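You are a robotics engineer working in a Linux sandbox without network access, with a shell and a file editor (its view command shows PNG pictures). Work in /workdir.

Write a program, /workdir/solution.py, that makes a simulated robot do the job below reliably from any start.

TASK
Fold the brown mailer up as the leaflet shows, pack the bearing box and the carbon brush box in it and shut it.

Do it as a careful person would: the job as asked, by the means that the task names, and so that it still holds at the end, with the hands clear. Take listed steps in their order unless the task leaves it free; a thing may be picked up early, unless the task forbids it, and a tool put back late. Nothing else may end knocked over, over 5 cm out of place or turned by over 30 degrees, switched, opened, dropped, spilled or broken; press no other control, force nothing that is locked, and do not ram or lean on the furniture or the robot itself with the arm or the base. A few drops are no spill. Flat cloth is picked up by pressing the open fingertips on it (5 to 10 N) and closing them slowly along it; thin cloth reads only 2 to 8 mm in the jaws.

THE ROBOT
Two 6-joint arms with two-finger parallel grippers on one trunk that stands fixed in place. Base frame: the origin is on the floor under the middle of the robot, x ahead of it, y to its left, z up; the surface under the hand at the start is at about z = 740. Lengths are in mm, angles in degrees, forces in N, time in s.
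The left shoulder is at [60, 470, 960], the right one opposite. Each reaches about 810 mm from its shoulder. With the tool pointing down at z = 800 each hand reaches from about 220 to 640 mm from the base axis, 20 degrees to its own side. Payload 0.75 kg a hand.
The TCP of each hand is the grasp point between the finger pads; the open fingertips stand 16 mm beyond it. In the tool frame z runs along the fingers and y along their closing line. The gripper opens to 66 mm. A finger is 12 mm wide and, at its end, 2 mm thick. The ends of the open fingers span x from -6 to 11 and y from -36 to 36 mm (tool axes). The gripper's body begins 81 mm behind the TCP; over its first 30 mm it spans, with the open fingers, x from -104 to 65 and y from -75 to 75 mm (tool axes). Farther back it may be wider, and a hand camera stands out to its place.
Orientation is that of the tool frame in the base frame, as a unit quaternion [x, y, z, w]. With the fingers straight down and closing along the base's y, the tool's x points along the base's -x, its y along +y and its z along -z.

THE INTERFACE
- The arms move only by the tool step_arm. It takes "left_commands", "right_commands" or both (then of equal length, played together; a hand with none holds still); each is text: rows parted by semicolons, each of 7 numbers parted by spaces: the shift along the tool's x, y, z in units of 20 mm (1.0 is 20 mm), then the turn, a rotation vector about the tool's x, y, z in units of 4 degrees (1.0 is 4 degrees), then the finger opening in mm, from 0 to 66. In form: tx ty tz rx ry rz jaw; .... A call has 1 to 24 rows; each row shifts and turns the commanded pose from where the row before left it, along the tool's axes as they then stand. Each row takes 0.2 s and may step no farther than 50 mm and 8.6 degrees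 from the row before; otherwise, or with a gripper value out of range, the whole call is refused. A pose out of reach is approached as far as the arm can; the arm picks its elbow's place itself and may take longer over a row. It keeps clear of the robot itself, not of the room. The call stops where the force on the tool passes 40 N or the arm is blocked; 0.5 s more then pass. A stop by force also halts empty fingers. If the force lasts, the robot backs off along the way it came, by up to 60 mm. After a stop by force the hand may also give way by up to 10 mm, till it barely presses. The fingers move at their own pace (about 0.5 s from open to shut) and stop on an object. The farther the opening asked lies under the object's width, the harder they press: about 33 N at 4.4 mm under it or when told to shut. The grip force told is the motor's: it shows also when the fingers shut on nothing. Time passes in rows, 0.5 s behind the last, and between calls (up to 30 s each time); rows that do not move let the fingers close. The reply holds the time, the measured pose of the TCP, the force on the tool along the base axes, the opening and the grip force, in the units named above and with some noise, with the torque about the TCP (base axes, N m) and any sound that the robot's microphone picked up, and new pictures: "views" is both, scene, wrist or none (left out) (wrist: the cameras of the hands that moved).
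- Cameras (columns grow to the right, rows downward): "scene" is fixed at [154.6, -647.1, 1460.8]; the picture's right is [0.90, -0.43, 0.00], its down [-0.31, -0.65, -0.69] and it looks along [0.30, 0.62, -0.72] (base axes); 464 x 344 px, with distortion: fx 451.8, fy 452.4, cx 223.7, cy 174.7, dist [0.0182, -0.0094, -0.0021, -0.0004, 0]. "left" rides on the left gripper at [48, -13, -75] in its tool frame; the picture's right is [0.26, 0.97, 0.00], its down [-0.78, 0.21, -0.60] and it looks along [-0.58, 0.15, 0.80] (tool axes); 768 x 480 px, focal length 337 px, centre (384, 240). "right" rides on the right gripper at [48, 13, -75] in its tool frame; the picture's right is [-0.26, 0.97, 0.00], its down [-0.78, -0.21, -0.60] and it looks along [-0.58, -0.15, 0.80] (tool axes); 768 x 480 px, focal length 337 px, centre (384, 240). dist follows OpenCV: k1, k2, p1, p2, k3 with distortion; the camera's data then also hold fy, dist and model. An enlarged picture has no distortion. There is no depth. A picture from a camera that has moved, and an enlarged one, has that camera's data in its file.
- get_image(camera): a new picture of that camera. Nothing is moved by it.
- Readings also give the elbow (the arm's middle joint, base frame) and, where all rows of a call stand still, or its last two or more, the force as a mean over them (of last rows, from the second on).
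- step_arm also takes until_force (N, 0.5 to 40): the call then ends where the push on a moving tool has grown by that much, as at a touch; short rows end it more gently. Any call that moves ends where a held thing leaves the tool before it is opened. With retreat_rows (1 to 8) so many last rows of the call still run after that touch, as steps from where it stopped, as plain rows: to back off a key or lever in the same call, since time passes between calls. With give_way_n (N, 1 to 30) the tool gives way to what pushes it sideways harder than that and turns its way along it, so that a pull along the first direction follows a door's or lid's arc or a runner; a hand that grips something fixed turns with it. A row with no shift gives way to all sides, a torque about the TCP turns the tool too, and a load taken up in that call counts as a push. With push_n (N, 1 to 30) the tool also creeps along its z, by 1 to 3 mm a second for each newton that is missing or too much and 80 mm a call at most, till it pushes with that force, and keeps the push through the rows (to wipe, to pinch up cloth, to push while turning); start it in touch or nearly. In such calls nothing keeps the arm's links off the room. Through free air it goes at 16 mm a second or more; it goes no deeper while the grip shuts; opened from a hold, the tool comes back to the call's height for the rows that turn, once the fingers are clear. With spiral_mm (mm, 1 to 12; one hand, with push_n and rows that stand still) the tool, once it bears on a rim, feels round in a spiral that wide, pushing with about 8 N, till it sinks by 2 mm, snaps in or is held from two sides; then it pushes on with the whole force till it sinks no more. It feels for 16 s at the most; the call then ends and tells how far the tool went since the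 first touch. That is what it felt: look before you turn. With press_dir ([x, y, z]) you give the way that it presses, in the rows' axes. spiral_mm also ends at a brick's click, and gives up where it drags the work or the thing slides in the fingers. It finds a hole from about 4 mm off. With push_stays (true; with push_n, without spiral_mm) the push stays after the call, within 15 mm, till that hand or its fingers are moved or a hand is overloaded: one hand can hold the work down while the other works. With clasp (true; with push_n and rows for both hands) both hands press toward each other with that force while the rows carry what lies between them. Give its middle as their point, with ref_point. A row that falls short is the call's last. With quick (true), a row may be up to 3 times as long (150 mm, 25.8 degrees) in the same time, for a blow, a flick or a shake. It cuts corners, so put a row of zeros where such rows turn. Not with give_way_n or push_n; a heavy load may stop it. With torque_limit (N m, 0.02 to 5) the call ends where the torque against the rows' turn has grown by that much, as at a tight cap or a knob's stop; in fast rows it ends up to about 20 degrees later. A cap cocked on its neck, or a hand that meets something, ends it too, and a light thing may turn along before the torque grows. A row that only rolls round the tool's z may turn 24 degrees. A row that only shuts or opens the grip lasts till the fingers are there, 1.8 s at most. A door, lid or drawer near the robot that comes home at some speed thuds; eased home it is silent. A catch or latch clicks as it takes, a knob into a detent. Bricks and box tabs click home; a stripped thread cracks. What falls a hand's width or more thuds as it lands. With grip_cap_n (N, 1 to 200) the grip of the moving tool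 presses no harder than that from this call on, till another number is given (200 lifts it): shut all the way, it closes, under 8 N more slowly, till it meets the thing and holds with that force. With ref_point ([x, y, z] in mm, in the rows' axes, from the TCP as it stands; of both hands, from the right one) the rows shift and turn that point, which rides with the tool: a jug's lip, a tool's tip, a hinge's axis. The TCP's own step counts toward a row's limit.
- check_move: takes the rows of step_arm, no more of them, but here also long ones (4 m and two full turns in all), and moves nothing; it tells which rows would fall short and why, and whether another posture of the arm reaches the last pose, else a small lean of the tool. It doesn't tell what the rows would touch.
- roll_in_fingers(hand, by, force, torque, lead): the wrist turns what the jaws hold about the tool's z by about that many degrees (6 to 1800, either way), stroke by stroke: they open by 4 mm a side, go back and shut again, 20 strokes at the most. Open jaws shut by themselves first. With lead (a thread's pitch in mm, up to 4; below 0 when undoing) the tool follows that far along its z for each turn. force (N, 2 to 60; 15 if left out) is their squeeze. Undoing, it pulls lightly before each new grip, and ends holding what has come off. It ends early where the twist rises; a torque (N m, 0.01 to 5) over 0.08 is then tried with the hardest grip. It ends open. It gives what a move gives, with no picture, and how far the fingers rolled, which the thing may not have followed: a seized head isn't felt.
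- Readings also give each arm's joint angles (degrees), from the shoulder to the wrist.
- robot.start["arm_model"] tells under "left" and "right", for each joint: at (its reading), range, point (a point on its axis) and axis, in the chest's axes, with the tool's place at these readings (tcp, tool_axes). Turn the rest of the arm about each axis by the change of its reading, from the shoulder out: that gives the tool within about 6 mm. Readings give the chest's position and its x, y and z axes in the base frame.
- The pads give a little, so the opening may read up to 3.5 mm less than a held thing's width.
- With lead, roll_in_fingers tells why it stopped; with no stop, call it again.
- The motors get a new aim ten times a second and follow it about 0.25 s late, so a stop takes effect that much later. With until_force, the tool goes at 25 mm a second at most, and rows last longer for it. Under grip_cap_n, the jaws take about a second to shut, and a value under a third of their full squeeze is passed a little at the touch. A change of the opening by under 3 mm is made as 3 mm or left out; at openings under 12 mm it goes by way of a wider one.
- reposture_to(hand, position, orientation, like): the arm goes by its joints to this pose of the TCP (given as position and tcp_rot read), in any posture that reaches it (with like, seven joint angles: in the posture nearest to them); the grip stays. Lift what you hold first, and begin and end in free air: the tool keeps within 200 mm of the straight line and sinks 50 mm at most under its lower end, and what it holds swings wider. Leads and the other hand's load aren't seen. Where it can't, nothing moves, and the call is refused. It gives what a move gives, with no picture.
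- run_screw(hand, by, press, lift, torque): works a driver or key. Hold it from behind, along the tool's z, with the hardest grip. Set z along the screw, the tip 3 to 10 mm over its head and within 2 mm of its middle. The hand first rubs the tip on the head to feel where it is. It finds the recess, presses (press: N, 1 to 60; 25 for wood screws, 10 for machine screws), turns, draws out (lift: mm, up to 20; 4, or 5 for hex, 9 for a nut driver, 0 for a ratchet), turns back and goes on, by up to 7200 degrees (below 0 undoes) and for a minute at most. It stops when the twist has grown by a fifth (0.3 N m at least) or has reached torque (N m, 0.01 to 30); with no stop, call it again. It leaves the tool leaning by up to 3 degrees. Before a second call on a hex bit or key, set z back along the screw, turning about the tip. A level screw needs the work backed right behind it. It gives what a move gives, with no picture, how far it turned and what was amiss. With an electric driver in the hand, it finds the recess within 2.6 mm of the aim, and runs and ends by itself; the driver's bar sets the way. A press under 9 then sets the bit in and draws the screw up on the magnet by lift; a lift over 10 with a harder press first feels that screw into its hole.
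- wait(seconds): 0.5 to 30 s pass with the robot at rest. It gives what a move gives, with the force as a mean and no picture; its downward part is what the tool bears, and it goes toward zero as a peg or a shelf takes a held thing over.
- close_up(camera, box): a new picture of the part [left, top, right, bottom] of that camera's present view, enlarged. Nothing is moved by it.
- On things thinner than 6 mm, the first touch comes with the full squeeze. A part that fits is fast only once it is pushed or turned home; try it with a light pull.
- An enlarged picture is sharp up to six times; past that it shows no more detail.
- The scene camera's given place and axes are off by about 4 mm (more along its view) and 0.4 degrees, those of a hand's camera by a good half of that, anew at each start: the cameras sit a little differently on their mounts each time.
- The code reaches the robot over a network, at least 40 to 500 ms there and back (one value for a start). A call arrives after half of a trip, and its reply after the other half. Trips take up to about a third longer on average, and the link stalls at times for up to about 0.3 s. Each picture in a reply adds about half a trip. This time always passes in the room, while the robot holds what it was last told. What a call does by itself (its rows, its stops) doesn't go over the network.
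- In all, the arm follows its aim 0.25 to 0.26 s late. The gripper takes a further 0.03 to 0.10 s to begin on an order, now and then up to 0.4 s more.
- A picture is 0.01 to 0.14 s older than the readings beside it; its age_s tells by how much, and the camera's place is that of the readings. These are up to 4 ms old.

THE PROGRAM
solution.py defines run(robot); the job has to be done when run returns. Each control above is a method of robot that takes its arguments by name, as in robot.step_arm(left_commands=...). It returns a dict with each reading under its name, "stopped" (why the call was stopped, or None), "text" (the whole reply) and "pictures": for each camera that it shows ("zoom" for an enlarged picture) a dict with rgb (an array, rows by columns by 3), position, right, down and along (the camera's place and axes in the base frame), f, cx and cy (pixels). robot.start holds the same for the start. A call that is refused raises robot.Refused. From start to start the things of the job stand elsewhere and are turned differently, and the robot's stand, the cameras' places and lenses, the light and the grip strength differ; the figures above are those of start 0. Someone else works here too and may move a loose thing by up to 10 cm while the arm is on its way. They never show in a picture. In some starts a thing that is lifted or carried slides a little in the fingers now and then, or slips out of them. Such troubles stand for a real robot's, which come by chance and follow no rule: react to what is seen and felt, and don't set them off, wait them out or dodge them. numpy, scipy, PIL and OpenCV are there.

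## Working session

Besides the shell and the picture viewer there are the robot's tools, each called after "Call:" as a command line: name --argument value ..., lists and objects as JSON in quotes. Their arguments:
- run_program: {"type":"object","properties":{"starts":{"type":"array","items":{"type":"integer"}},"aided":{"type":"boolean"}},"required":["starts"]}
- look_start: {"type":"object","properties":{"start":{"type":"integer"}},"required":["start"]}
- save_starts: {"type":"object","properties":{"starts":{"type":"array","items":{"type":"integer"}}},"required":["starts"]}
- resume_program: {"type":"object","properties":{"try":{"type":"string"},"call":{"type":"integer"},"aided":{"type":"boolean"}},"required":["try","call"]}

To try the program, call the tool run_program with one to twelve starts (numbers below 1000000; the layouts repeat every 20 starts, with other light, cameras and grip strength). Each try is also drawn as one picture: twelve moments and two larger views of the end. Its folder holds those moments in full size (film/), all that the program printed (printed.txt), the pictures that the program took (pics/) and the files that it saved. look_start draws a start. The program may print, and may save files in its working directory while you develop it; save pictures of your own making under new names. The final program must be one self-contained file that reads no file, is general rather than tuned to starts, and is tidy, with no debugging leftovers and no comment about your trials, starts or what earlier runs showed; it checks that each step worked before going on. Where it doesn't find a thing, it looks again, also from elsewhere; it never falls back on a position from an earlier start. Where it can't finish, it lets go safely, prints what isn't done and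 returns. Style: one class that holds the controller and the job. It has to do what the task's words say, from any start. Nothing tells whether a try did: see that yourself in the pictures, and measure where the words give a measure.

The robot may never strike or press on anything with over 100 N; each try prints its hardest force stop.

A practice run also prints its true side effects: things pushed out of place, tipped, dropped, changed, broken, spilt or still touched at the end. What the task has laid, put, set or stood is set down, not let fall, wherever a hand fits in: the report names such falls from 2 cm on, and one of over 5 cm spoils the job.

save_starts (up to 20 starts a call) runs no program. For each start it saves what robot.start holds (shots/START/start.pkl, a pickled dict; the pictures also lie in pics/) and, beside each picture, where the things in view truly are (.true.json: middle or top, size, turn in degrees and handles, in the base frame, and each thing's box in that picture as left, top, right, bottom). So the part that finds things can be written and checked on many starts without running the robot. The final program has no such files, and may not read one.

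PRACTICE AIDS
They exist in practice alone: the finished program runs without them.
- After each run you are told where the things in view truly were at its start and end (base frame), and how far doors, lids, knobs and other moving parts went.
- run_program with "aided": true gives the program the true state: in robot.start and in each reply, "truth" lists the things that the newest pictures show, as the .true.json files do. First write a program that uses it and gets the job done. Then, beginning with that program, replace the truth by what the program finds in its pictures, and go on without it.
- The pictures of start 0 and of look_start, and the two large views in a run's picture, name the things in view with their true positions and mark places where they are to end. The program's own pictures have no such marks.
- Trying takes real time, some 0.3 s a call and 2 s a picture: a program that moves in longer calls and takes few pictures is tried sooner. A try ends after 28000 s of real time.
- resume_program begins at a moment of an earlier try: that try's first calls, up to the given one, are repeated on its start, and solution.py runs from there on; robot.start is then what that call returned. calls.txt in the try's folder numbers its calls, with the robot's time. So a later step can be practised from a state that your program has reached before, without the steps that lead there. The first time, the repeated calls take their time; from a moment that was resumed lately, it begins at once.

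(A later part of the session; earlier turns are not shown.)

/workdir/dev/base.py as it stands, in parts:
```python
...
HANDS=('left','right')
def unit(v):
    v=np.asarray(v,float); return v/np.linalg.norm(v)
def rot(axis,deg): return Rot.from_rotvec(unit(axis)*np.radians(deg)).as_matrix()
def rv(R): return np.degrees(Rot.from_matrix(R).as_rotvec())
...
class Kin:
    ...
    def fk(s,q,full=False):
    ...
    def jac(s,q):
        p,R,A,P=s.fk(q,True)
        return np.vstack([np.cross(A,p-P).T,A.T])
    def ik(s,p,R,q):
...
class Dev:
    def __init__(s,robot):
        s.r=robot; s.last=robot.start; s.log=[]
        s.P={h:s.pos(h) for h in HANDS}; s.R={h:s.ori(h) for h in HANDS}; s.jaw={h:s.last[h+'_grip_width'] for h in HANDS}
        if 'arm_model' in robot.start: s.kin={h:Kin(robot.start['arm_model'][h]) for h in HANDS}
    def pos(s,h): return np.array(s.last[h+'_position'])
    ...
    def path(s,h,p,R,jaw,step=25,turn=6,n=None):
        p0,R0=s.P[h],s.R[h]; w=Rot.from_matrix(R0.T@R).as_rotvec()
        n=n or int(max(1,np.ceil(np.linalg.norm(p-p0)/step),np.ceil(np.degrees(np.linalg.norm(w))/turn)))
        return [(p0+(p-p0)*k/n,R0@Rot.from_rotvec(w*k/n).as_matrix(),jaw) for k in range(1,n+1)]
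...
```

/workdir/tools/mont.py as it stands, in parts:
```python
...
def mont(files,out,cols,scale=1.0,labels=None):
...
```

```bash
cd /workdir; cat > dev/flat.py <<'E'
import numpy as np, cv2, json
from scipy.spatial.transform import Rotation as Rot
from scipy import ndimage as ndi
def load(f):
    c=json.load(open(f[:-4]+'.json')); c['rgb']=cv2.imread(f)[:,:,::-1].copy(); return c
def camRp(c):
    R=Rot.from_matrix(np.array([c['right'],c['down'],c['along']]).T).as_matrix(); return R,np.array(c['position'],float)
def proj(c,R,p,P):
    d=(P-p)@R; z=np.maximum(d[...,2],1e-3); x=d[...,0]/z;y=d[...,1]/z
    if c.get('dist') is not None and len(c['dist']):
        k1,k2,p1,p2,k3=c['dist']; r2=np.minimum(x*x+y*y,2); s=1+k1*r2+k2*r2*r2+k3*r2**3
        x,y=x*s+2*p1*x*y+p2*(r2+2*x*x), y*s+p1*(r2+2*y*y)+2*p2*x*y
    return np.stack([c['cx']+c['f']*x,c['cy']+c.get('fy',c['f'])*y],-1)
HALF=[(0,-100.5),(5.4,-102),(9.3,-106),(10.8,-111.4),(90,-111.4),(90,-109),(116.5,-107.5),(142,-93.5),(142,-63.5),(138,-59.6),None,(148.3,-57.7),(148.3,-54),(155.1,-53.6),(207.4,-50.7),(207.4,-42),None,(207.4,-18),(207.4,18),None,(207.4,42),(207.4,50.7),(155.1,53.6),(148.3,54),(148.3,57.7),None,(138,59.6),(142,63.5),(142,93.5),(116.5,107.5),(90,109),None,(89,115.3),(96,118.5),(104,125.5),(113,137.5),(127.3,160.5),(127.3,198),(82,214.5),(82,221.1),(77.3,221.1),(77.3,247.5),(75.6,256),(70.8,263),(63.7,267.8),(55.3,269.5),(0,269.5),None,
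 (84.1,17.9),(84.1,41.8),(89,41.8),(89,17.9),(84.1,17.9),None,(84.1,-41.8),(84.1,-17.9),(89,-17.9),(89,-41.8),(84.1,-41.8)]
def outline(step=4):
    P=[];N=[];S=[]
    for k,(a,b) in enumerate(zip(HALF,HALF[1:])):
        if a is None or b is None: continue
        a=np.array(a);b=np.array(b);L=np.linalg.norm(b-a);n=max(1,int(L/step));t=(b-a)/L
        for i in range(n):
            p=a+(b-a)*(i+.5)/n
            for s in(1,-1): P.append([s*p[0],p[1],3]);N.append([s*t[1],-t[0],0]);S.append(k)
    return np.array(P),np.array(N),np.array(S)
def samp(I,uv): return ndi.map_coordinates(I,[uv[...,1],uv[...,0]],order=1,mode='nearest')
def fit(c,R,p,P,N,wide=40,dbg=None):
    im=c['rgb'].astype(np.float32); F=im[...,0]-im[...,2]; V=cv2.GaussianBlur(im.max(2),(0,0),1)
    H,W=F.shape
    dark=(V<0.38*np.percentile(V,90)).astype(np.uint8); dark=cv2.morphologyEx(dark,cv2.MORPH_OPEN,np.ones((7,7))); dark=cv2.dilate(dark,np.ones((9,9)))
    def geo(R,p):
        uv=proj(c,R,p,P); t=proj(c,R,p,P+np.cross([0,0,1],N))-uv; n=np.stack([t[:,1],-t[:,0]],1); n/=np.linalg.norm(n,axis=1)[:,None]+1e-9
        n*=np.sign(((proj(c,R,p,P+N)-uv)*n).sum(1))[:,None]
        return uv,n
    def okf(uv): 
        o=(uv[...,0]>4)&(uv[...,0]<W-5)&(uv[...,1]>4)&(uv[...,1]<H-5)
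        return o&(dark[np.clip(uv[...,1].astype(int),0,H-1),np.clip(uv[...,0].astype(int),0,W-1)]==0)
    if wide:
        Fb=cv2.GaussianBlur(F,(0,0),4); gx=cv2.Sobel(Fb,-1,1,0);gy=cv2.Sobel(Fb,-1,0,1); best=(-1e9,)
        for rz in(-4,-2,0,2,4):
            for rx in np.arange(-7,7.1,1):
                for ry in np.arange(-7,7.1,1):
                    R1=R@Rot.from_rotvec(np.radians([rx,ry,rz])).as_matrix()
                    if rx==-7 and ry==-7: uv,n=geo(R1,p)
                    uv=proj(c,R1,p,P); o=okf(uv); u=uv[o].astype(int)
                    s=-(gx[u[:,1],u[:,0]]*n[o,0]+gy[u[:,1],u[:,0]]*n[o,1]).sum()
                    if s>best[0]: best=(s,R1)
        R=best[1]
    Fs=cv2.GaussianBlur(F,(0,0),.7)
    for rg in(14,10,7,5,3,3,2):
        uv,n=geo(R,p); s=np.arange(-rg-1,rg+1.01,.5)
        pr=samp(Fs,uv[:,None]+s[None,:,None]*n[:,None]); g=pr[:,:-2]-pr[:,2:]
        k=np.clip(g.argmax(1),1,g.shape[1]-2); i=np.arange(len(k)); a,b,cc=g[i,k-1],g[i,k],g[i,k+1]
        off=s[1:-1][k]+.5*np.clip(.5*(a-cc)/np.minimum(a-2*b+cc,-1e-6),-1,1)
        m=uv+off[:,None]*n; o=okf(uv)&okf(m)&(b>6)&(((P-p)@R[:,2])>20)
        for it in range(3):
            def res(x): return ((proj(c,R@Rot.from_rotvec(x[:3]/200).as_matrix(),p+x[3:],P[o])-m[o])*n[o]).sum(1)
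            r=res(np.zeros(6)); Jm=np.stack([(res(e*.01)-r)/.01 for e in np.eye(6)],1)
            w=1/(1+(r/(rg/4))**2); A=Jm.T@(Jm*w[:,None])+1e-2*np.eye(6); x=-np.linalg.solve(A,Jm.T@(w*r))
            R=R@Rot.from_rotvec(x[:3]/200).as_matrix(); p=p+x[3:]
    if dbg is not None:
        I=c['rgb'].copy()
        for q,oo in zip(proj(c,R,p,P),o):
            if abs(q).max()<2000: cv2.circle(I,(int(round(q[0])),int(round(q[1]))),1,(0,0,255) if oo else (255,0,0),-1)
        dbg.append(I)
    return R,p,dict(n=int(o.sum()),vis=int(okf(uv).sum()),rms=float(np.sqrt((w*r*r).sum()/w.sum())),cov=np.linalg.inv(A),o=o,r=r,m=m,nn=n)
E
cat > tools/cal1.py <<'E'
import sys; sys.path[:0]=['dev','tools']
from base import *; from flat import *; from mont import mont
import glob
out={}
for run in sys.argv[1:]:
    L=pickle.load(open(run+'/log.pkl','rb')); T={t['name']:t for t in L['start']['truth']}
    TT={}
    for e in L['log']:
        for t in e.get('truth',[]): TT[t['name']]=t
    c0=np.array(T['brown mailer']['centre']); c0[2]=740
    d=np.array(TT['brown mailer right inner wall']['centre'])-TT['brown mailer left inner wall']['centre']
    Rm=rot([0,0,1],np.degrees(np.arctan2(d[1],d[0])))
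    P,N,S=outline(); P=P@Rm.T+c0; N=N@Rm.T
    dbg=[];rows=[]
    for e in L['log']:
        for h in HANDS:
            f=f"{run}/pics/{e['n']:03d}_{h}.png"
            if not glob.glob(f): continue
            c=load(f); R,p=camRp(c); R1,p1,info=fit(c,R,p,P,N,dbg=dbg)
            tp=np.array(e[h+'_position']); tR=Rot.from_quat(e[h+'_tcp_rot']).as_matrix()
            dR=R1@R.T; dp=p1+dR@(tp-p)-tp
            rows.append(dict(h=h,e=e,dR=dR,dp=dp,info=info,cam=(R,p),true=(R1,p1)))
            if run==sys.argv[1]: print(e['n'],h[0],np.round(dp,1),np.round(rv(dR),1),np.round(tR.T@rv(dR),1),info['n'],info['vis'],'%.2f'%info['rms'],np.array(e[h+'_joint angles'])[J])
    out[run]=(L,rows,Rm,c0)
    if run==sys.argv[1]: mont(dbg[::3],'view/m.png',4,.6)
pickle.dump(out,open('view/cal1.pkl','wb'))
E
time python3 tools/cal1.py runs/004_start15 runs/004_start7 runs/004_start2
```

```text
3 l [-9.8  1.  -1.3] [-1.2  2.7 -0.8] [ 2.3 -1.9  0.1] 265 265 0.27 [ 70.7  26.7 105.9 -53.   50.7   7. ]
4 l [-6.1 -5.4  2.6] [-3.5  1.5 -0.4] [ 3.5 -0.7  1.3] 135 135 0.31 [63.1 36.  82.   0.1 80.  32.5]
6 l [ 0.4 -0.9 11.5] [-2.7 -1.   0.5] [ 2.6  1.1 -0.4] 107 107 0.31 [ 63.6  40.9  68.7   2.2  64.7 107.2]
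7 l [-4.  -4.4  3.5] [-3.3  0.8 -0.6] [2.1 2.  1.8] 209 209 0.29 [48.1 49.1 55.2 25.  86.3 68. ]
8 l [-0.6 -6.   4. ] [-4.  -0.   0.3] [ 1.3 -3.7 -0.6] 155 155 0.31 [ 69.5  53.3  54.2 -17.8 105.6  -5.4]
10 l [-6.4 -5.  -7.9] [-3.2  3.1 -0.9] [-0.1  4.   2.1] 132 132 0.18 [41.7 52.8 51.4 21.3 95.1 78.3]
11 l [-4.2 -5.2  8.9] [-3.5  0.4 -0.3] [3.1 1.5 0.5] 165 165 0.29 [65.8 40.5 78.5  0.6 66.2 84.2]
13 l [-1.5 -4.6  3.4] [-4.2 -0.3  0. ] [ 0.2 -4.2  0.8] 107 107 0.23 [ 53.1  30.9  86.5   8.5  71.5 -33.6]
14 l [-4.4 -4.9 -0.8] [-3.2  1.3 -0.3] [ 2.6 -2.3  0.5] 162 162 0.30 [57.4 29.7 94.7 -4.7 61.3 -2.4]
16 l [ 2.2 -4.7  6. ] [-3.1 -1.5  1. ] [-2.2 -2.4 -1.4] 232 234 0.24 [ 53.   24.9 104.   -9.   46.6 -46.4]
17 l [-3.6 -7.3  8.7] [-3.6  0.4  0.1] [3.6 0.5 0.1] 255 255 0.26 [64.  39.4 79.1  0.7 67.2 65.9]
18 l [-5.6 -3.   9.9] [-3.2  0.8 -0.3] [1.8 2.7 1. ] 225 226 0.31 [ 60.1  62.1  29.7   0.8 105.3 104.6]
20 l [-2.9 -4.6 10.6] [-2.9 -0.4 -0.1] [2.8 0.7 0.7] 234 234 0.26 [53.  36.  78.7  9.1 72.9 72.5]
21 l [-2.   5.4 -9.1] [-3.   0.4 -0.3] [3.  0.4 0.3] 280 280 0.25 [ 1.620e+01 -1.800e+01  1.217e+02  1.000e-01  7.730e+01  1.600e+01]
23 l [ -0.1   4.1 -16.7] [-3.3  1.  -0.3] [3.3 1.  0.4] 172 172 0.31 [ 1.590e+01 -1.820e+01  1.219e+02  1.000e-01  7.740e+01  1.580e+01]
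24 l [  7.7   3.6 -22.2] [-3.8  1.6 -1.3] [3.7 1.6 1.3] 130 130 0.25 [ 1.590e+01 -1.830e+01  1.219e+02  1.000e-01  7.740e+01  1.580e+01]
26 l [-5.1  6.2 -3.3] [-2.4 -0.8  0.3] [ 2.4 -0.8 -0.3] 303 312 0.26 [ 1.590e+01 -1.840e+01  1.221e+02  1.000e-01  7.750e+01  1.580e+01]
28 l [ -1.4   3.5 -16. ] [-3.6  0.3 -0.2] [3.6 0.3 0.3] 143 143 0.27 [ 1.590e+01 -1.850e+01  1.221e+02  1.000e-01  7.750e+01  1.580e+01]
32 r [-2.   2.7 -0.8] [-0.7 -1.5  1.9] [-0.2 -1.8 -1.8] 138 138 0.21 [63.8 32.  82.8  2.4 69.2 98.8]
34 r [-0.3  1.7 -1.2] [-1.  -1.5  2. ] [ 1.7  0.4 -2. ] 304 304 0.23 [ 55.   23.8 102.9   8.1  53.1 -12.3]
35 r [-6.2  5.   0.2] [-0.5 -1.1  2.2] [ 1.3 -0.5 -2.1] 157 158 0.36 [49.4 30.6 96.5 24.7 59.6 28.7]
37 r [-1.6  2.6  3.3] [-0.6 -2.   1.5] [ 1.7 -1.7 -0.8] 164 164 0.30 [57.4 48.8 55.8  0.1 94.7 30. ]
38 r [-4.  -1.9 -4.6] [-1.7 -1.7  1.5] [ 2.7 -0.  -0.8] 113 113 0.25 [62.1 44.3 61.7 -2.4 91.6 16. ]
39 r [-1.8  2.4  1.9] [-0.6 -1.7  1.8] [ 1.4 -1.8 -1. ] 178 178 0.29 [59.7 60.9 43.1 -3.8 96.4 42.2]
41 r [5.8 5.1 6. ] [-0.5 -2.   1.7] [ 0.6 -2.  -1.7] 256 256 0.24 [ 1.240e+01 -1.890e+01  1.223e+02  1.000e-01  7.800e+01  1.230e+01]
real	0m10.331s
user	0m10.100s
sys	0m0.190s
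```

View /workdir/view/m.png

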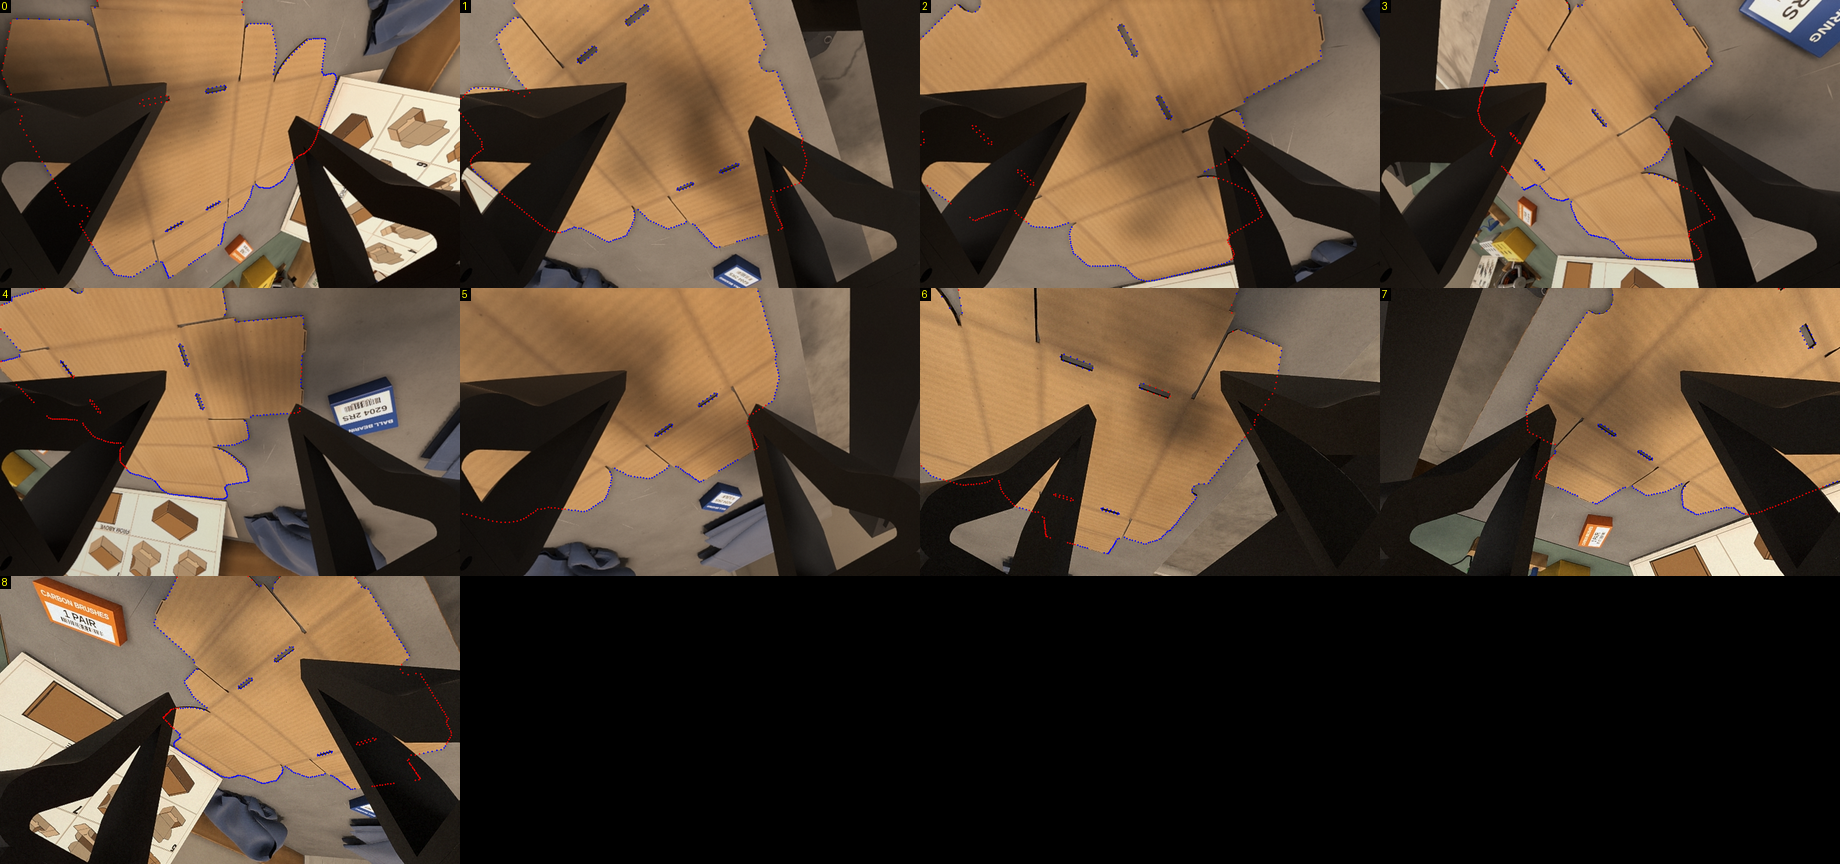

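```bash
cd /workdir; ls runs/004_start15/pics/*.png | xargs -n1 basename | tr '\n' ' '; head -8 runs/004_start15/calls.txt; python3 - <<'E'
import re
s=open('tools/cal1.py').read()
s=s.replace("""    for e in L['log']:
        for h in HANDS:
            f=f"{run}/pics/{e['n']:03d}_{h}.png"
            if not glob.glob(f): continue
            c=load(f); R,p=camRp(c); R1""","""    for f in sorted(glob.glob(run+'/pics/*t.png'))[2:]:
        for h in HANDS:
            if h not in f: continue
            c=load(f); R,p=camRp(c)
            e=min(L['log'],key=lambda e:np.linalg.norm(np.array(e[h+'_position'])+Rot.from_quat(e[h+'_tcp_rot']).apply([48,-13 if h=='left' else 13,-75])-p))
            R1""")
s=s.replace("np.round(tR.T@rv(dR),1),","np.round(tR.T@(p-tp),1),")
open('tools/cal1.py','w').write(s)
E
python3 tools/cal1.py runs/004_start15 runs/004_start7 runs/004_start2
```

```text
000_left.png 000_right.png 000_scene.png 001_scene.png 003_left.png 004_left.png 006_left.png 007_left.png 008_left.png 010_left.png 011_left.png 013_left.png 014_left.png 016_left.png 017_left.png 018_left.png 020_left.png 021_left.png 023_left.png 024_left.png 026_left.png 028_left.png 032_right.png 034_right.png 035_right.png 037_right.png 038_right.png 039_right.png 041_right.png 042_right.png 043_right.png 045_right.png 046_right.png 048_right.png 049_right.png 050_right.png 052_right.png 053_right.png 054_right.png 056_right.png 1 3.0 s step_arm
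2 4.0 s reposture_to
3 7.7 s step_arm
4 10.6 s step_arm
5 13.8 s step_arm
6 15.6 s step_arm
7 17.6 s step_arm
8 21.1 s step_arm
3 l [-9.8  1.  -1.3] [-1.2  2.7 -0.8] [ 47.2 -13.2 -74.9] 265 265 0.27 [ 70.7  26.7 105.9 -53.   50.7   7. ]
4 l [-6.1 -5.4  2.6] [-3.5  1.5 -0.4] [ 47.2 -13.3 -74.6] 135 135 0.31 [63.1 36.  82.   0.1 80.  32.5]
5 l [-0.  -1.6  7.5] [-2.7 -1.   0.5] [ 48.1 -13.  -74.2] 107 107 0.31 [ 49.3  27.1 100.9  16.5  37.9  82. ]
6 l [-4.6 -4.3  6.7] [-3.3  0.8 -0.6] [ 47.9 -13.1 -74.3] 209 209 0.29 [ 63.6  40.9  68.7   2.2  64.7 107.2]
7 l [-0.4 -4.3  6.8] [-4.  -0.   0.3] [ 47.7 -13.4 -74.2] 155 155 0.31 [48.1 49.1 55.2 25.  86.3 68. ]
8 l [-6.6 -3.2 -0.8] [-3.2  3.1 -0.9] [ 46.8 -12.6 -74.8] 132 132 0.18 [ 69.5  53.3  54.2 -17.8 105.6  -5.4]
9 l [-3.7 -4.4  4.7] [-3.5  0.4 -0.3] [ 46.9 -13.2 -74.4] 165 165 0.29 [51.2 40.4 74.2  3.7 73.5  6.4]
10 l [-1.5 -5.1  5.3] [-4.2 -0.3  0. ] [ 47.9 -13.3 -74.2] 107 107 0.23 [41.7 52.8 51.4 21.3 95.1 78.3]
11 l [-5.3 -5.5  5.3] [-3.2  1.3 -0.3] [ 48.3 -13.3 -74.3] 162 162 0.30 [65.8 40.5 78.5  0.6 66.2 84.2]
12 l [ 1.  -2.8  5.1] [-3.1 -1.5  1. ] [ 47.3 -12.7 -74.3] 232 234 0.24 [ 32.4  30.9  92.   26.4  69.4 -39.9]
13 l [-3.4 -4.8  4.5] [-3.6  0.4  0.1] [ 47.2 -12.6 -74.5] 255 255 0.26 [ 53.1  30.9  86.5   8.5  71.5 -33.6]
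14 l [-5.4 -4.4  3.9] [-3.2  0.8 -0.3] [ 46.8 -13.  -74. ] 225 226 0.31 [57.4 29.7 94.7 -4.7 61.3 -2.4]
15 l [-2.9 -3.5  5.9] [-2.9 -0.4 -0.1] [ 47.6 -13.1 -74.2] 234 234 0.26 [ 50.1   9.9 116.7   5.4  43.1  21.1]
16 l [-4.4 -3.4  4.4] [-3.   0.4 -0.3] [ 47.1 -12.5 -74.2] 280 280 0.25 [ 53.   24.9 104.   -9.   46.6 -46.4]
17 l [-5.4 -5.4  4.9] [-3.3  1.  -0.3] [ 47.6 -13.2 -74.4] 172 172 0.31 [64.  39.4 79.1  0.7 67.2 65.9]
18 l [-4.8 -5.5  3.6] [-3.8  1.6 -1.3] [ 48.3 -13.1 -74.4] 130 130 0.25 [ 60.1  62.1  29.7   0.8 105.3 104.6]
19 l [-1.4 -0.7  6.6] [-2.4 -0.8  0.3] [ 47.1 -12.5 -74. ] 303 312 0.26 [ 45.8  16.  123.3  -3.2  21.5 -79.1]
20 l [-3.3 -5.2  4.9] [-3.6  0.3 -0.2] [ 48.  -13.4 -74.4] 143 143 0.27 [53.  36.  78.7  9.1 72.9 72.5]
23 r [1.7 3.8 1.5] [-0.7 -1.5  1.9] [ 47.   11.9 -74.4] 138 138 0.21 [ 56.3  26.7 104.1  -4.9  44.5 -61.3]
24 r [1.6 5.7 2.7] [-1.  -1.5  2. ] [ 47.2  12.2 -74.2] 304 304 0.23 [ 46.1  18.9 109.9 -16.3  38.9 -63.6]
25 r [-6.   4.8  0.1] [-0.5 -1.1  2.2] [ 48.   13.1 -74.2] 157 158 0.36 [ 60.1  18.9 120.9  -8.5  15.6 110.9]
26 r [-1.8  0.8  0.9] [-0.6 -2.   1.5] [ 48.   13.5 -74.3] 164 164 0.30 [ 65.5  33.7  83.9  -0.8  63.3 101.7]
27 r [-1.8 -3.1 -3.4] [-1.7 -1.7  1.5] [ 47.   13.  -74.8] 113 113 0.25 [46.9 42.1 79.8 27.5 77.2 22.2]
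28 r [-1.6  0.6  0.2] [-0.6 -1.7  1.8] [ 47.5  13.5 -74.5] 178 178 0.29 [62.8 27.9 95.5  1.9 56.6 82. ]
29 r [2.  3.5 3. ] [-0.5 -2.   1.7] [ 46.9  12.8 -74.5] 256 256 0.24 [ 62.7  12.3 112.7 -20.3  51.4  20.1]
30 r [ 1.3 -1.1 -0.6] [-1.4 -2.1  1.1] [ 46.9  12.7 -74.6] 166 166 0.26 [51.  47.5 63.2  8.  84.3 -2.4]
31 r [ 0.1 -2.6 -2.6] [-1.7 -1.7  1.8] [ 47.1  12.5 -74.6] 68 68 0.28 [ 48.7  42.8  80.6  26.1  72.4 -19. ]
32 r [-1.5  0.7  0.4] [-0.8 -2.1  1.5] [ 47.6  13.5 -74.5] 171 171 0.26 [63.8 32.  82.8  2.4 69.2 98.8]
33 r [2.7 2.5 2. ] [-1.1 -2.2  0.9] [ 46.8  12.2 -74.6] 228 228 0.29 [ 55.2  45.   59.   -7.9  86.  -41.9]
34 r [ 1.6  0.4 -0.3] [-1.  -1.8  1.8] [ 46.9  12.6 -74.2] 231 231 0.27 [ 55.   23.8 102.9   8.1  53.1 -12.3]
35 r [-2.1 -1.9 -2.2] [-1.5 -1.5  1.8] [ 47.1  13.1 -74.8] 136 136 0.25 [49.4 30.6 96.5 24.7 59.6 28.7]
36 r [-4.2  2.5  0.4] [-0.5 -1.7  1.7] [ 48.3  13.3 -74. ] 219 219 0.31 [ 68.2  26.9  90.8 -12.   44.8 119.1]
37 r [ 1.  -0.6  0.5] [-1.2 -2.5  0.8] [ 47.   13.3 -74.7] 150 150 0.32 [57.4 48.8 55.8  0.1 94.7 30. ]
38 r [2.1 0.2 1.2] [-0.9 -2.3  0.8] [ 46.9  13.  -74.9] 213 214 0.26 [62.1 44.3 61.7 -2.4 91.6 16. ]
39 r [0.1 0.3 1.9] [-1.  -2.3  1. ] [ 47.2  13.2 -74.8] 105 105 0.27 [59.7 60.9 43.1 -3.8 96.4 42.2]
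40 r [-1.9 -1.6 -1. ] [-1.6 -2.2  1.7] [ 47.2  13.3 -74.9] 67 67 0.29 [47.1 49.  67.4 13.2 77.6 38.7]
```

```bash
cd /workdir; cat > tools/cal2.py <<'E'
import sys; sys.path[:0]=['dev','tools']
from base import *; from flat import *
from scipy.optimize import least_squares
np.set_printoptions(suppress=True,linewidth=200,precision=2)
D=pickle.load(open('view/cal1.pkl','rb'))
def grav(K,q):
    p,R,A,P=K.fk(q,True)
    coms=[(P[1]*.35+P[2]*.65,.79,1),((P[2]+P[3])/2,.32,2),((P[3]+P[4])/2,.41,3),(P[4]+50*R[:,2],.115,4),(p-112*R[:,2]-12*R[:,0],.6,5)]
    t=np.zeros(6)
    for c,m,k in coms:
        for j in range(k+1): t[j]+=A[j]@np.cross((c-P[j])/1000,[0,0,-9.81*m])
    return t
for run,(L,rows,Rm,c0) in D.items():
  for h in HANDS:
    K=Kin(L['start']['arm_model'][h]); rr=[r for r in rows if r['h']==h]
    Q=[np.array(r['e'][h+'_joint angles'])[J] for r in rr]
    fkerr=np.array([np.r_[K.fk(q)[0]-r['e'][h+'_position'],rv(K.fk(q)[1]@Rot.from_quat(r['e'][h+'_tcp_rot']).as_matrix().T)] for q,r in zip(Q,rr)])
    print(run,h,'fk err',fkerr.mean(0),fkerr.std(0))
    G=[grav(K,q) for q in Q]; Js=[K.jac(q) for q in Q]; Rs=[K.fk(q)[1] for q in Q]
    for name,nb in(('off',0),('+grav',1),('+sign',2)):
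        A=[];b=[]
        for r,Jm,g,R in zip(rr,Js,G,Rs):
            Jd=Jm*np.pi/180; Jd[3:]*=180/np.pi
            M=np.zeros((6,6)); M[:3,:3]=R; M[3:,3:]=R
            cols=[Jd,M]
            if nb>0: cols.append((Jd*g)[:,1:5])
            if nb>1: cols.append((Jd*np.tanh(g/.03))[:,1:])
            W=np.diag([1,1,1,4,4,4.])
            A.append(W@np.hstack(cols)); b.append(W@np.r_[r['dp'],rv(r['dR'])])
        A=np.vstack(A);b=np.concatenate(b); reg=np.r_[[.3]*6,.3,.3,.3,2,2,2,[.3]*(A.shape[1]-12)]
        x=np.linalg.solve(A.T@A+np.diag(reg**2),A.T@b); res=(b-A@x).reshape(-1,6)/[1,1,1,4,4,4]
        print('  ',name,'res',res.std(0),'off',x[:6],'cam',x[6:12],x[12:])
    if run.endswith('15'):
        for r,q,g in zip(rr,Q,G):
            qc,_=K.ik(*r['e']['cmd'][h][:2],q); print('     ',q-qc,g,np.array(Js[rr.index(r) if 0 else Q.index(q) if 0 else [id(x) for x in Q].index(id(q))]).T@np.r_[np.array(r['e'][h+'_force'])/1000,r['e'][h+'_torque']])
E
python3 tools/cal2.py
```

```text
runs/004_start15 left fk err [-0.01 -0.13 -0.02 -0.   -0.01 -0.02] [0.24 0.2  0.29 0.05 0.06 0.06]
   off res [0.73 1.37 0.73 0.08 0.11 0.13] off [-0.21 -1.49  1.84  2.55 -2.69 -1.8 ] cam [ 0.05  0.55 -0.93  0.08  0.    0.04] []
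   +grav res [0.49 1.11 0.44 0.16 0.12 0.12] off [-0.22 -2.03  1.18  2.53 -2.61 -1.8 ] cam [-0.08  0.18 -0.16  0.13  0.01  0.04] [ 0.06  0.24  1.37 -0.03]
   +sign res [0.48 1.09 0.42 0.16 0.13 0.12] off [-0.22 -1.04  0.63  2.52 -2.59 -1.79] cam [-0.12  0.17 -0.05  0.14  0.01  0.04] [ 0.06  0.21  0.85 -0.28 -1.04  0.63  0.09  0.04  0.05]
      [-0.21  0.06  0.72  0.3  -0.02 -0.05] [ 0.    6.28  2.67  0.24 -0.09 -0.04] [-0.86 -0.05  0.96  0.18  0.79  0.06]
      [ 0.19  0.35  0.46 -0.2  -0.03 -0.37] [ 0.    7.22  2.9   0.03 -0.12 -0.01] [-0.05  0.29  0.88 -0.05  0.44 -0.  ]
      [ 0.26  2.26  0.17 -0.1   0.13 -0.12] [ 0.    6.49  2.84 -0.02  0.13  0.02] [-0.11 -0.11 -1.38  0.06 -0.74 -0.03]
      [-0.05 -0.02  1.43  0.02 -0.65 -0.01] [0.   7.9  3.26 0.04 0.04 0.01] [-0.16  0.5   1.63 -0.02  1.07  0.01]
      [ 0.08  0.02  1.36 -0.36 -0.76 -0.01] [ 0.    8.35  3.24 -0.18 -0.09 -0.  ] [ 0.71  0.73  1.71 -0.12  1.26 -0.01]
      [-0.1   2.6   0.39  0.24 -0.16  0.29] [ 0.    8.32  3.02  0.16 -0.25 -0.02] [ 0.26  0.09 -1.16 -0.02 -1.12 -0.01]
      [ 0.25  2.84 -0.2  -0.36  0.37  0.2 ] [ 0.    7.71  3.1  -0.02 -0.01  0.  ] [ 0.    0.2  -1.33  0.05 -1.1   0.  ]
      [ 0.09  0.09  1.16 -0.28 -0.47 -0.3 ] [ 0.    8.43  3.15 -0.14 -0.17 -0.02] [ 0.29  0.17  1.33 -0.15  1.23 -0.02]
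      [-0.2   2.33  0.54  0.28 -0.3  -0.22] [ 0.    7.56  2.95  0.06 -0.04 -0.01] [-0.25  0.17 -1.31 -0.1  -1.03 -0.02]
      [ 0.08  0.15  0.86 -0.28 -0.44  0.3 ] [ 0.    6.79  2.85 -0.23 -0.09  0.03] [ 0.48 -0.22  1.28 -0.14  0.97 -0.02]
      [-0.2   1.92  0.94  0.08 -0.53  0.09] [ 0.    6.96  3.01 -0.1  -0.03  0.01] [ 0.11  0.87  0.96 -0.05  0.25 -0.04]
      [-0.18  2.04  0.04  0.1   0.09 -0.23] [ 0.    6.69  2.84  0.03  0.01 -0.  ] [-0.3  -0.16 -1.28 -0.17 -0.73 -0.02]
      [ 0.1   1.97  0.32 -0.17 -0.17  0.23] [ 0.    5.03  2.92 -0.01  0.17  0.01] [-0.05 -0.07 -1.26 -0.   -0.67 -0.02]
      [-0.14 -0.    0.87  0.35  0.11  0.35] [ 0.    6.22  2.76  0.01  0.09 -0.01] [-0.12  0.2   1.16  0.09  0.73  0.05]
      [-0.14  0.1   0.93 -0.24 -0.52  0.04] [ 0.    7.52  2.98  0.05 -0.03 -0.01] [-0.26  0.69  1.42 -0.22  0.75 -0.05]
      [ 0.22 -0.41  2.22 -0.05 -1.07 -0.31] [ 0.    8.87  3.24  0.06 -0.19 -0.02] [ 0.44  0.94  1.74  0.14  1.65 -0.01]
      [ 0.01  2.06  0.26 -0.06 -0.43 -0.18] [ 0.    5.12  2.43 -0.04  0.2  -0.02] [ 0.27  0.57 -0.62  0.05 -0.35  0.02]
      [ 0.11  0.    1.19 -0.05 -0.56 -0.42] [ 0.    7.37  3.05 -0.02 -0.06 -0.01] [ 0.77  0.31  1.56  0.15  1.03 -0.02]
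runs/004_start15 right fk err [ 0.09  0.09  0.05  0.03 -0.02 -0.02] [0.25 0.28 0.29 0.07 0.03 0.05]
   off res [0.36 0.39 0.39 0.09 0.13 0.12] off [ 1.07  0.19 -0.33 -2.43 -0.1   0.73] cam [ 0.6  -2.1  -0.73  0.04  0.    0.02] []
   +grav res [0.4  0.35 0.31 0.08 0.12 0.13] off [ 1.08  0.42 -0.74 -2.44 -0.1   0.75] cam [ 0.56 -2.07 -0.69  0.02  0.01  0.02] [-0.03  0.14  0.39  0.17]
   +sign res [0.41 0.35 0.31 0.08 0.12 0.13] off [ 1.08  0.21 -0.38 -2.46 -0.1   0.75] cam [ 0.56 -2.06 -0.66  0.01  0.01  0.02] [-0.03  0.15  0.16  0.46  0.21 -0.38  0.03 -0.04  0.04]
      [-0.29  0.07  0.76  0.09  0.04  0.09] [ 0.    6.28  2.67 -0.02  0.08 -0.01] [-0.35  0.14  1.2  -0.13  0.81 -0.02]
      [ 0.31  2.31 -0.18  0.1   0.55  0.44] [ 0.    5.77  2.82  0.03  0.14 -0.02] [ 0.47  0.52 -0.8   0.13 -0.6   0.04]
      [-0.33  0.39 -0.32  1.56  0.47 -1.69] [0.   5.38 2.43 0.06 0.21 0.03] [-0.6  -0.07 -0.44 -0.07 -0.08  0.01]
      [-0.22  0.34  0.51  0.05 -0.19  0.38] [ 0.    7.16  3.01  0.07 -0.02 -0.  ] [-0.2  -0.11  0.95 -0.03  0.67  0.02]
      [ 0.15  0.11  0.84 -0.22 -0.55  0.46] [ 0.    7.52  2.81 -0.19 -0.14  0.02] [ 0.35  0.24  1.28 -0.19  0.82  0.01]
      [-0.3   2.32  0.12  0.27 -0.05 -0.24] [0.   6.58 2.87 0.05 0.01 0.  ] [-0.09  0.01 -1.51 -0.01 -0.95 -0.01]
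      [ 0.44  2.47 -0.5   0.34  0.92  0.52] [ 0.    5.27  2.93  0.13  0.08 -0.02] [ 0.19  0.21 -1.07  0.   -0.65  0.06]
      [ 0.27  0.21  0.96 -0.19 -0.3   0.63] [ 0.    8.15  3.12 -0.08 -0.08  0.01] [ 0.24  0.32  1.31 -0.07  0.92  0.05]
      [ 0.11  2.71 -0.06 -0.28  0.11  0.49] [ 0.    7.56  2.8  -0.21 -0.11  0.03] [-0.23  0.09 -1.35  0.13 -1.02 -0.01]
      [-0.15  1.77  0.59  0.11 -0.32  0.09] [ 0.    7.08  3.06  0.04 -0.05 -0.01] [ 0.22  0.38  0.43  0.07  0.09 -0.02]
      [ 0.23  0.55  0.23 -0.04  0.14  0.44] [ 0.    8.16  3.27  0.03 -0.05  0.  ] [0.05 0.36 0.93 0.1  0.66 0.03]
      [-0.01  2.48 -0.36 -0.37  0.59  0.35] [ 0.    6.19  2.82 -0.06  0.07  0.01] [-0.27 -0.03 -1.27 -0.02 -0.76 -0.01]
      [ 0.21  0.19  0.54 -0.21 -0.25  0.07] [ 0.    6.66  2.74 -0.13 -0.03  0.02] [ 0.32  0.69  1.67 -0.26  0.78  0.01]
      [-0.08  0.74  0.84 -0.25 -0.4   0.45] [0.   6.81 3.18 0.13 0.13 0.02] [0.01 0.57 1.18 0.11 0.55 0.01]
      [ 0.13  0.36  0.58  0.26 -0.24  0.55] [ 0.    8.27  3.18  0.03 -0.13 -0.01] [-0.1   0.62  1.64 -0.06  1.14 -0.03]
      [-0.25  2.95 -0.19  0.41  0.22  0.43] [ 0.    8.03  3.18  0.04 -0.11 -0.01] [-0.46  0.41 -0.91 -0.18 -1.06 -0.01]
      [ 0.23  0.39  0.63  0.15 -0.31  0.27] [ 0.    8.77  3.17  0.08 -0.15 -0.02] [-0.03  1.02  1.78  0.05  1.3   0.01]
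      [ 0.18  2.59  0.24 -0.4  -0.03  0.41] [ 0.    8.08  2.98 -0.07 -0.09  0.  ] [-0.   -0.08 -1.57  0.12 -1.25  0.01]
runs/004_start7 left fk err [-0.07  0.11 -0.08  0.05 -0.01  0.  ] [0.23 0.24 0.25 0.05 0.05 0.07]
   off res [0.42 1.82 0.65 0.27 0.17 0.15] off [-1.67  1.15 -1.87  1.33  4.22 -2.7 ] cam [-4.52  0.57  0.36 -0.06 -0.07  0.06] []
   +grav res [0.36 1.74 0.56 0.31 0.17 0.1 ] off [-1.66  1.61 -1.81  1.32  4.15 -2.68] cam [-4.38  0.74 -0.38 -0.07 -0.07  0.06] [-0.05 -0.03 -0.79 -0.12]
   +sign res [0.33 1.69 0.53 0.31 0.14 0.12] off [-1.66  0.77 -0.99  1.36  4.2  -2.68] cam [-4.32  0.69  0.01 -0.07 -0.05  0.06] [-0.04  0.01  1.07  0.07  0.77 -0.99 -0.24  0.    0.24]
runs/004_start7 right fk err [ 0.14 -0.04 -0.01  0.   -0.03 -0.  ] [0.19 0.29 0.35 0.05 0.05 0.05]
   off res [0.43 0.86 0.75 0.11 0.08 0.14] off [ 0.07  0.41 -0.57 -1.59  1.43 -1.09] cam [-1.32  0.03 -2.37  0.22  0.17 -0.02] []
   +grav res [0.39 0.76 0.55 0.15 0.11 0.09] off [ 0.07  1.   -0.44 -1.59  1.33 -1.09] cam [-1.21 -0.06 -3.1   0.24  0.18 -0.02] [-0.07 -0.05 -0.76 -0.38]
   +sign res [0.4  0.76 0.55 0.15 0.1  0.08] off [ 0.07  0.45 -0.29 -1.59  1.42 -1.12] cam [-1.27 -0.09 -2.6   0.24  0.17 -0.03] [-0.07 -0.01 -0.2  -0.86  0.45 -0.29 -0.03  0.07  0.23]
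runs/004_start2 left fk err [ 0.11 -0.1   0.09 -0.01 -0.01 -0.01] [0.24 0.31 0.39 0.07 0.05 0.06]
   off res [0.41 0.76 0.54 0.14 0.08 0.06] off [-0.46 -0.56  0.89  1.83 -0.95  3.03] cam [-2.94 -1.84  0.86  0.13 -0.18 -0.07] []
   +grav res [0.39 0.63 0.46 0.17 0.07 0.07] off [-0.48 -0.57 -0.23  1.84 -0.99  3.  ] cam [-3.11 -2.03  0.91  0.14 -0.17 -0.07] [-0.01  0.38  0.02 -0.18]
   +sign res [0.39 0.63 0.46 0.17 0.07 0.06] off [-0.48 -0.26 -0.16  1.83 -1.02  3.01] cam [-3.11 -2.05  0.76  0.15 -0.17 -0.07] [-0.01  0.41 -0.22 -0.17 -0.26 -0.16  0.03 -0.01 -0.07]
runs/004_start2 right fk err [ 0.02  0.06  0.05  0.01  0.   -0.01] [0.24 0.23 0.23 0.05 0.06 0.06]
   off res [0.53 0.77 0.54 0.14 0.11 0.14] off [-0.89 -0.94  1.02  3.41 -1.69  1.86] cam [ 0.88  2.92 -0.73 -0.41 -0.09  0.04] []
   +grav res [0.39 0.71 0.42 0.14 0.12 0.11] off [-0.87 -1.48  0.99  3.34 -1.4   1.89] cam [ 0.7   2.92  0.55 -0.42 -0.1   0.04] [ 0.07 -0.03  1.47  0.54]
   +sign res [0.4  0.68 0.42 0.15 0.12 0.1 ] off [-0.87 -0.76  0.49  3.33 -1.36  1.92] cam [ 0.64  2.9   0.64 -0.42 -0.12  0.04] [ 0.07 -0.03  1.12  0.56 -0.76  0.49  0.05  0.01  0.15]
```

```bash
cd /workdir; cat > tools/cal3.py <<'E'
exec(open('tools/cal2.py').read().split('for run,')[0])
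def T6(x): return Rot.from_rotvec(np.radians(x[3:6])).as_matrix(),x[:3]
for run,(L,rows,Rm,c0) in D.items():
  for h in HANDS:
    K=Kin(L['start']['arm_model'][h]); rr=[r for r in rows if r['h']==h]
    Q=[np.array(r['e'][h+'_joint angles'])[J] for r in rr]
    G=[grav(K,q) for q in Q]
    Qc=[K.ik(*r['e']['cmd'][h][:2],q)[0] for r,q in zip(rr,Q)]
    print(run,h)
    for name in('off','base','len','grav','gain','dir','base len','base grav','base len grav'):
        def res(x):
            out=[]
            for r,q,g,qc in zip(rr,Q,G,Qc):
                d=x[:6].copy()
                if 'grav' in name: d[1:5]+=x[21:25]*g[1:5]
                if 'gain' in name: d+=x[25:31]*np.radians(q-np.mean(Q,0))
                if 'dir' in name: e=q-qc; d+=x[25:31]*np.clip((e-[0,1.2,.5,0,0,0])/[.2,1,.5,.2,.4,.3],-1,1)
                p0,R0=K.fk(q); p,R,A,P=K.fk(q+d,True)
                if 'len' in name: p=p+x[18]*unit(P[2]-P[1])+x[19]*unit(P[4]-P[2])
                if 'base' in name:
                    Rb,tb=T6(x[12:18]); p=Rb@(p-[350,0,800])+[350,0,800]+tb; R=Rb@R
                Rc,tc=T6(x[6:12]); p=p+R@tc; R=R@Rc
                out.append(np.r_[p-p0-r['dp'],4*rv(R@R0.T@r['dR'].T)])
            return np.r_[np.ravel(out),x*np.r_[[.15]*6,.2,.2,.2,1.5,1.5,1.5,.1,.1,.1,.5,.5,.5,.1,.1,.1,[.3]*4,[.3]*6]]
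        x=np.zeros(31)
        for it in range(3):
            r0=res(x); Jm=np.stack([(res(x+e*.01)-r0)/.01 for e in np.eye(31)],1); x-=np.linalg.lstsq(Jm,r0,rcond=None)[0]
        e=res(x)[:-31].reshape(-1,6)/[1,1,1,4,4,4]
        print('  %-14s'%name,e.std(0),x[:12].round(1),x[12:][np.abs(x[12:])>1e-6])
E
python3 tools/cal3.py | head -42
```

```text
runs/004_start15 left
  off            [0.61 1.38 0.76 0.07 0.09 0.14] [-0.2 -1.5  1.8  2.6 -2.7 -1.9  0.   0.5 -0.9  0.1  0.   0. ] []
  base           [0.25 0.27 0.22 0.06 0.05 0.09] [-0.3 -0.5  0.3  2.3 -2.3 -2.2  0.2  0.  -0.8 -0.  -0.   0. ] [-3.94  4.3   0.86 -0.05  0.33  0.43]
  len            [0.39 0.55 0.41 0.07 0.08 0.11] [-0.2 -0.4  0.4  2.6 -2.4 -1.9  0.7 -0.4 -4.5  0.1  0.   0. ] [-3.74 -3.05]
  grav           [0.4  1.11 0.44 0.15 0.11 0.13] [-0.2 -2.   1.2  2.6 -2.6 -1.9 -0.1  0.2 -0.1  0.1  0.   0. ] [ 0.06  0.23  1.31 -0.06]
  gain           [0.46 0.82 0.43 0.12 0.09 0.16] [-0.2 -1.8  2.   2.6 -2.6 -1.9 -0.1 -0.1  0.8  0.1  0.1  0. ] [ 0.53 -0.14 -0.58 -0.38 -0.36 -0.01]
  dir            [0.64 1.25 0.68 0.08 0.1  0.11] [-0.2 -1.5  1.8  2.6 -2.6 -1.9  0.1  0.5 -0.5  0.1  0.   0. ] [-0.03 -0.01  0.08  0.13  0.06  0.06]
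  base len       [0.22 0.16 0.2  0.06 0.05 0.09] [-0.3 -0.5  0.3  2.3 -2.3 -2.2  0.5 -0.1 -2.4 -0.  -0.   0. ] [-2.66  2.38 -0.36 -0.01  0.35  0.41 -1.74 -1.51]
  base grav      [0.24 0.26 0.21 0.06 0.05 0.09] [-0.3 -0.4  0.1  2.3 -2.3 -2.2  0.2 -0.  -0.8  0.  -0.   0. ] [-3.67  3.91  1.82 -0.13  0.27  0.43 -0.01  0.1   0.21  0.01]
  base len grav  [0.22 0.16 0.19 0.06 0.05 0.09] [-0.3 -0.6  0.2  2.3 -2.3 -2.2  0.5 -0.1 -2.3  0.  -0.   0. ] [-2.63  2.32  0.35 -0.05  0.32  0.41 -1.88 -1.2   0.01  0.02  0.09  0.08]
runs/004_start15 right
  off            [0.36 0.39 0.34 0.09 0.13 0.12] [ 1.1  0.2 -0.3 -2.4 -0.1  0.7  0.7 -2.1 -0.6  0.   0.   0. ] []
  base           [0.34 0.39 0.35 0.08 0.11 0.12] [ 1.  -0.5 -0.1 -2.5 -0.1  0.7  0.6 -2.2  0.   0.  -0.   0. ] [-0.85 -0.53 -4.81 -0.45  0.37 -0.07]
  len            [0.37 0.36 0.33 0.09 0.13 0.12] [ 1.1  0.2 -0.4 -2.4 -0.1  0.7  0.7 -2.1 -1.   0.   0.   0. ] [-0.42  0.04]
  grav           [0.4  0.34 0.28 0.08 0.12 0.13] [ 1.1  0.4 -0.7 -2.5 -0.1  0.8  0.6 -2.1 -0.6  0.   0.   0. ] [-0.03  0.14  0.33  0.16]
  gain           [0.25 0.29 0.27 0.07 0.12 0.12] [ 1.1  0.3 -0.3 -2.5 -0.3  0.7  1.  -2.1 -1.9  0.   0.1  0. ] [-0.48 -0.52 -0.43 -0.11 -0.3  -0.06]
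  dir            [0.39 0.32 0.34 0.08 0.12 0.12] [ 1.1  0.2 -0.3 -2.4 -0.1  0.7  0.7 -2.1 -0.5  0.   0.   0. ] [0.02 0.01 0.06 0.06 0.04 0.05]
  base len       [0.22 0.27 0.28 0.07 0.11 0.12] [ 1.  -0.5 -0.1 -2.5 -0.2  0.7  0.9 -2.2 -1.8  0.  -0.   0. ] [ 0.9   2.35 -6.78 -0.5   0.43 -0.09 -2.21 -2.16]
  base grav      [0.31 0.32 0.31 0.07 0.12 0.12] [ 1.1  0.1 -0.8 -2.6 -0.2  0.7  0.5 -2.1  0.1  0.  -0.   0. ] [-0.73 -0.29 -2.15 -0.27  0.31 -0.08 -0.04  0.2   0.26  0.26]
  base len grav  [0.22 0.26 0.28 0.06 0.11 0.12] [ 1.1 -0.4 -0.3 -2.6 -0.2  0.7  0.9 -2.2 -1.5  0.  -0.   0. ] [ 0.97  2.44 -4.69 -0.38  0.38 -0.08 -2.41 -1.85 -0.    0.06  0.17  0.48]
runs/004_start7 left
  off            [0.4  1.89 0.66 0.25 0.16 0.16] [-1.7  1.2 -2.   1.2  4.3 -2.6 -4.5  0.6  0.5 -0.1 -0.1  0. ] []
  base           [0.38 0.36 0.25 0.11 0.05 0.07] [-1.4  0.3 -0.4  1.5  3.6 -1.7 -5.   0.6  1.8  0.1 -0.   0. ] [ 4.39 -2.21  0.42  0.22 -0.16 -0.89]
  len            [0.76 1.26 0.69 0.25 0.13 0.11] [-1.6  0.3 -0.7  1.2  4.  -2.6 -5.   1.7  4.  -0.1 -0.1  0. ] [3.88 2.1 ]
  grav           [0.33 1.78 0.55 0.31 0.16 0.11] [-1.6  1.7 -2.   1.2  4.2 -2.6 -4.3  0.7 -0.3 -0.1 -0.1  0. ] [-0.05  0.01 -0.97 -0.08]
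  gain           [0.72 1.41 0.58 0.27 0.14 0.16] [-1.6  1.7 -2.   1.2  3.9 -2.6 -3.5  0.9 -3.5 -0.1 -0.1  0. ] [-1.01 -0.43 -0.03  0.32  0.25 -0.14]
  dir            [0.51 1.82 0.68 0.25 0.16 0.17] [-1.6  1.3 -2.   1.2  4.2 -2.6 -4.4  0.7 -0.2 -0.1 -0.1  0. ] [ 0.07  0.02  0.01 -0.02 -0.04  0.02]
  base len       [0.27 0.36 0.25 0.11 0.05 0.07] [-1.4  0.3 -0.4  1.5  3.6 -1.7 -4.7  0.5  0.4  0.1 -0.   0. ] [ 5.55 -4.04 -0.74  0.26 -0.13 -0.91 -1.65 -1.35]
  base grav      [0.38 0.34 0.23 0.1  0.06 0.08] [-1.4  0.4 -0.2  1.5  3.6 -1.7 -5.   0.7  1.9  0.1 -0.   0. ] [ 4.66 -2.67  2.16  0.09 -0.25 -0.89 -0.   -0.03  0.36 -0.2 ]
  base len grav  [0.27 0.34 0.23 0.11 0.06 0.07] [-1.4  0.5 -0.1  1.5  3.6 -1.7 -4.7  0.6  0.4  0.  -0.   0. ] [ 5.73 -4.31 -0.29  0.2  -0.18 -0.92 -1.18 -1.92 -0.02 -0.1   0.22 -0.3 ]
runs/004_start7 right
  off            [0.44 0.84 0.75 0.11 0.08 0.14] [ 0.1  0.4 -0.5 -1.6  1.4 -1.1 -1.3 -0.  -2.3  0.2  0.2 -0. ] []
  base           [0.22 0.24 0.25 0.05 0.05 0.06] [ 0.1 -0.1  0.6 -1.4  0.9 -0.8 -0.7  0.2 -1.6  0.1  0.2 -0. ] [ 3.19  3.28  1.98 -0.08 -0.22  0.41]
  len            [0.48 0.6  0.65 0.1  0.06 0.1 ] [ 0.1 -0.2  0.3 -1.6  1.2 -1.1 -1.3 -0.2 -0.8  0.2  0.2 -0. ] [2.42 2.19]
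  grav           [0.41 0.76 0.56 0.15 0.11 0.09] [ 0.1  1.  -0.4 -1.6  1.3 -1.1 -1.2 -0.1 -3.   0.2  0.2 -0. ] [-0.07 -0.03 -0.75 -0.37]
  gain           [0.35 0.56 0.48 0.15 0.1  0.11] [ 0.1  0.7 -0.6 -1.6  1.1 -1.1 -0.6 -0.2 -4.7  0.2  0.2 -0. ] [-0.77 -0.45  0.04  0.31  0.26 -0.11]
  dir            [0.41 0.68 0.78 0.12 0.09 0.15] [ 0.1  0.5 -0.6 -1.6  1.3 -1.1 -1.  -0.2 -3.   0.2  0.2 -0. ] [ 0.07  0.02 -0.02 -0.06 -0.01  0.07]
  base len       [0.23 0.18 0.23 0.05 0.05 0.06] [ 0.1 -0.1  0.6 -1.4  0.9 -0.8 -0.6  0.2 -2.1  0.1  0.2 -0. ] [ 3.66  4.04  1.96 -0.08 -0.21  0.41 -0.86 -0.45]
  base grav      [0.22 0.24 0.25 0.05 0.05 0.06] [ 0.1 -0.1  0.5 -1.4  0.9 -0.8 -0.7  0.2 -1.7  0.1  0.2 -0. ] [ 3.18  3.27  1.43 -0.1  -0.19  0.41 -0.    0.06 -0.08 -0.12]
  base len grav  [0.23 0.18 0.24 0.05 0.05 0.06] [ 0.1 -0.3  0.6 -1.4  0.9 -0.8 -0.6  0.2 -2.2  0.1  0.2 -0. ] [ 3.6   3.95  1.69 -0.11 -0.19  0.41 -1.07  0.08  0.02  0.02 -0.1  -0.01]
runs/004_start2 left
  off            [0.4  0.79 0.55 0.14 0.08 0.07] [-0.5 -0.6  1.   1.8 -1.   3.1 -2.8 -2.1  1.1  0.1 -0.2 -0. ] []
```

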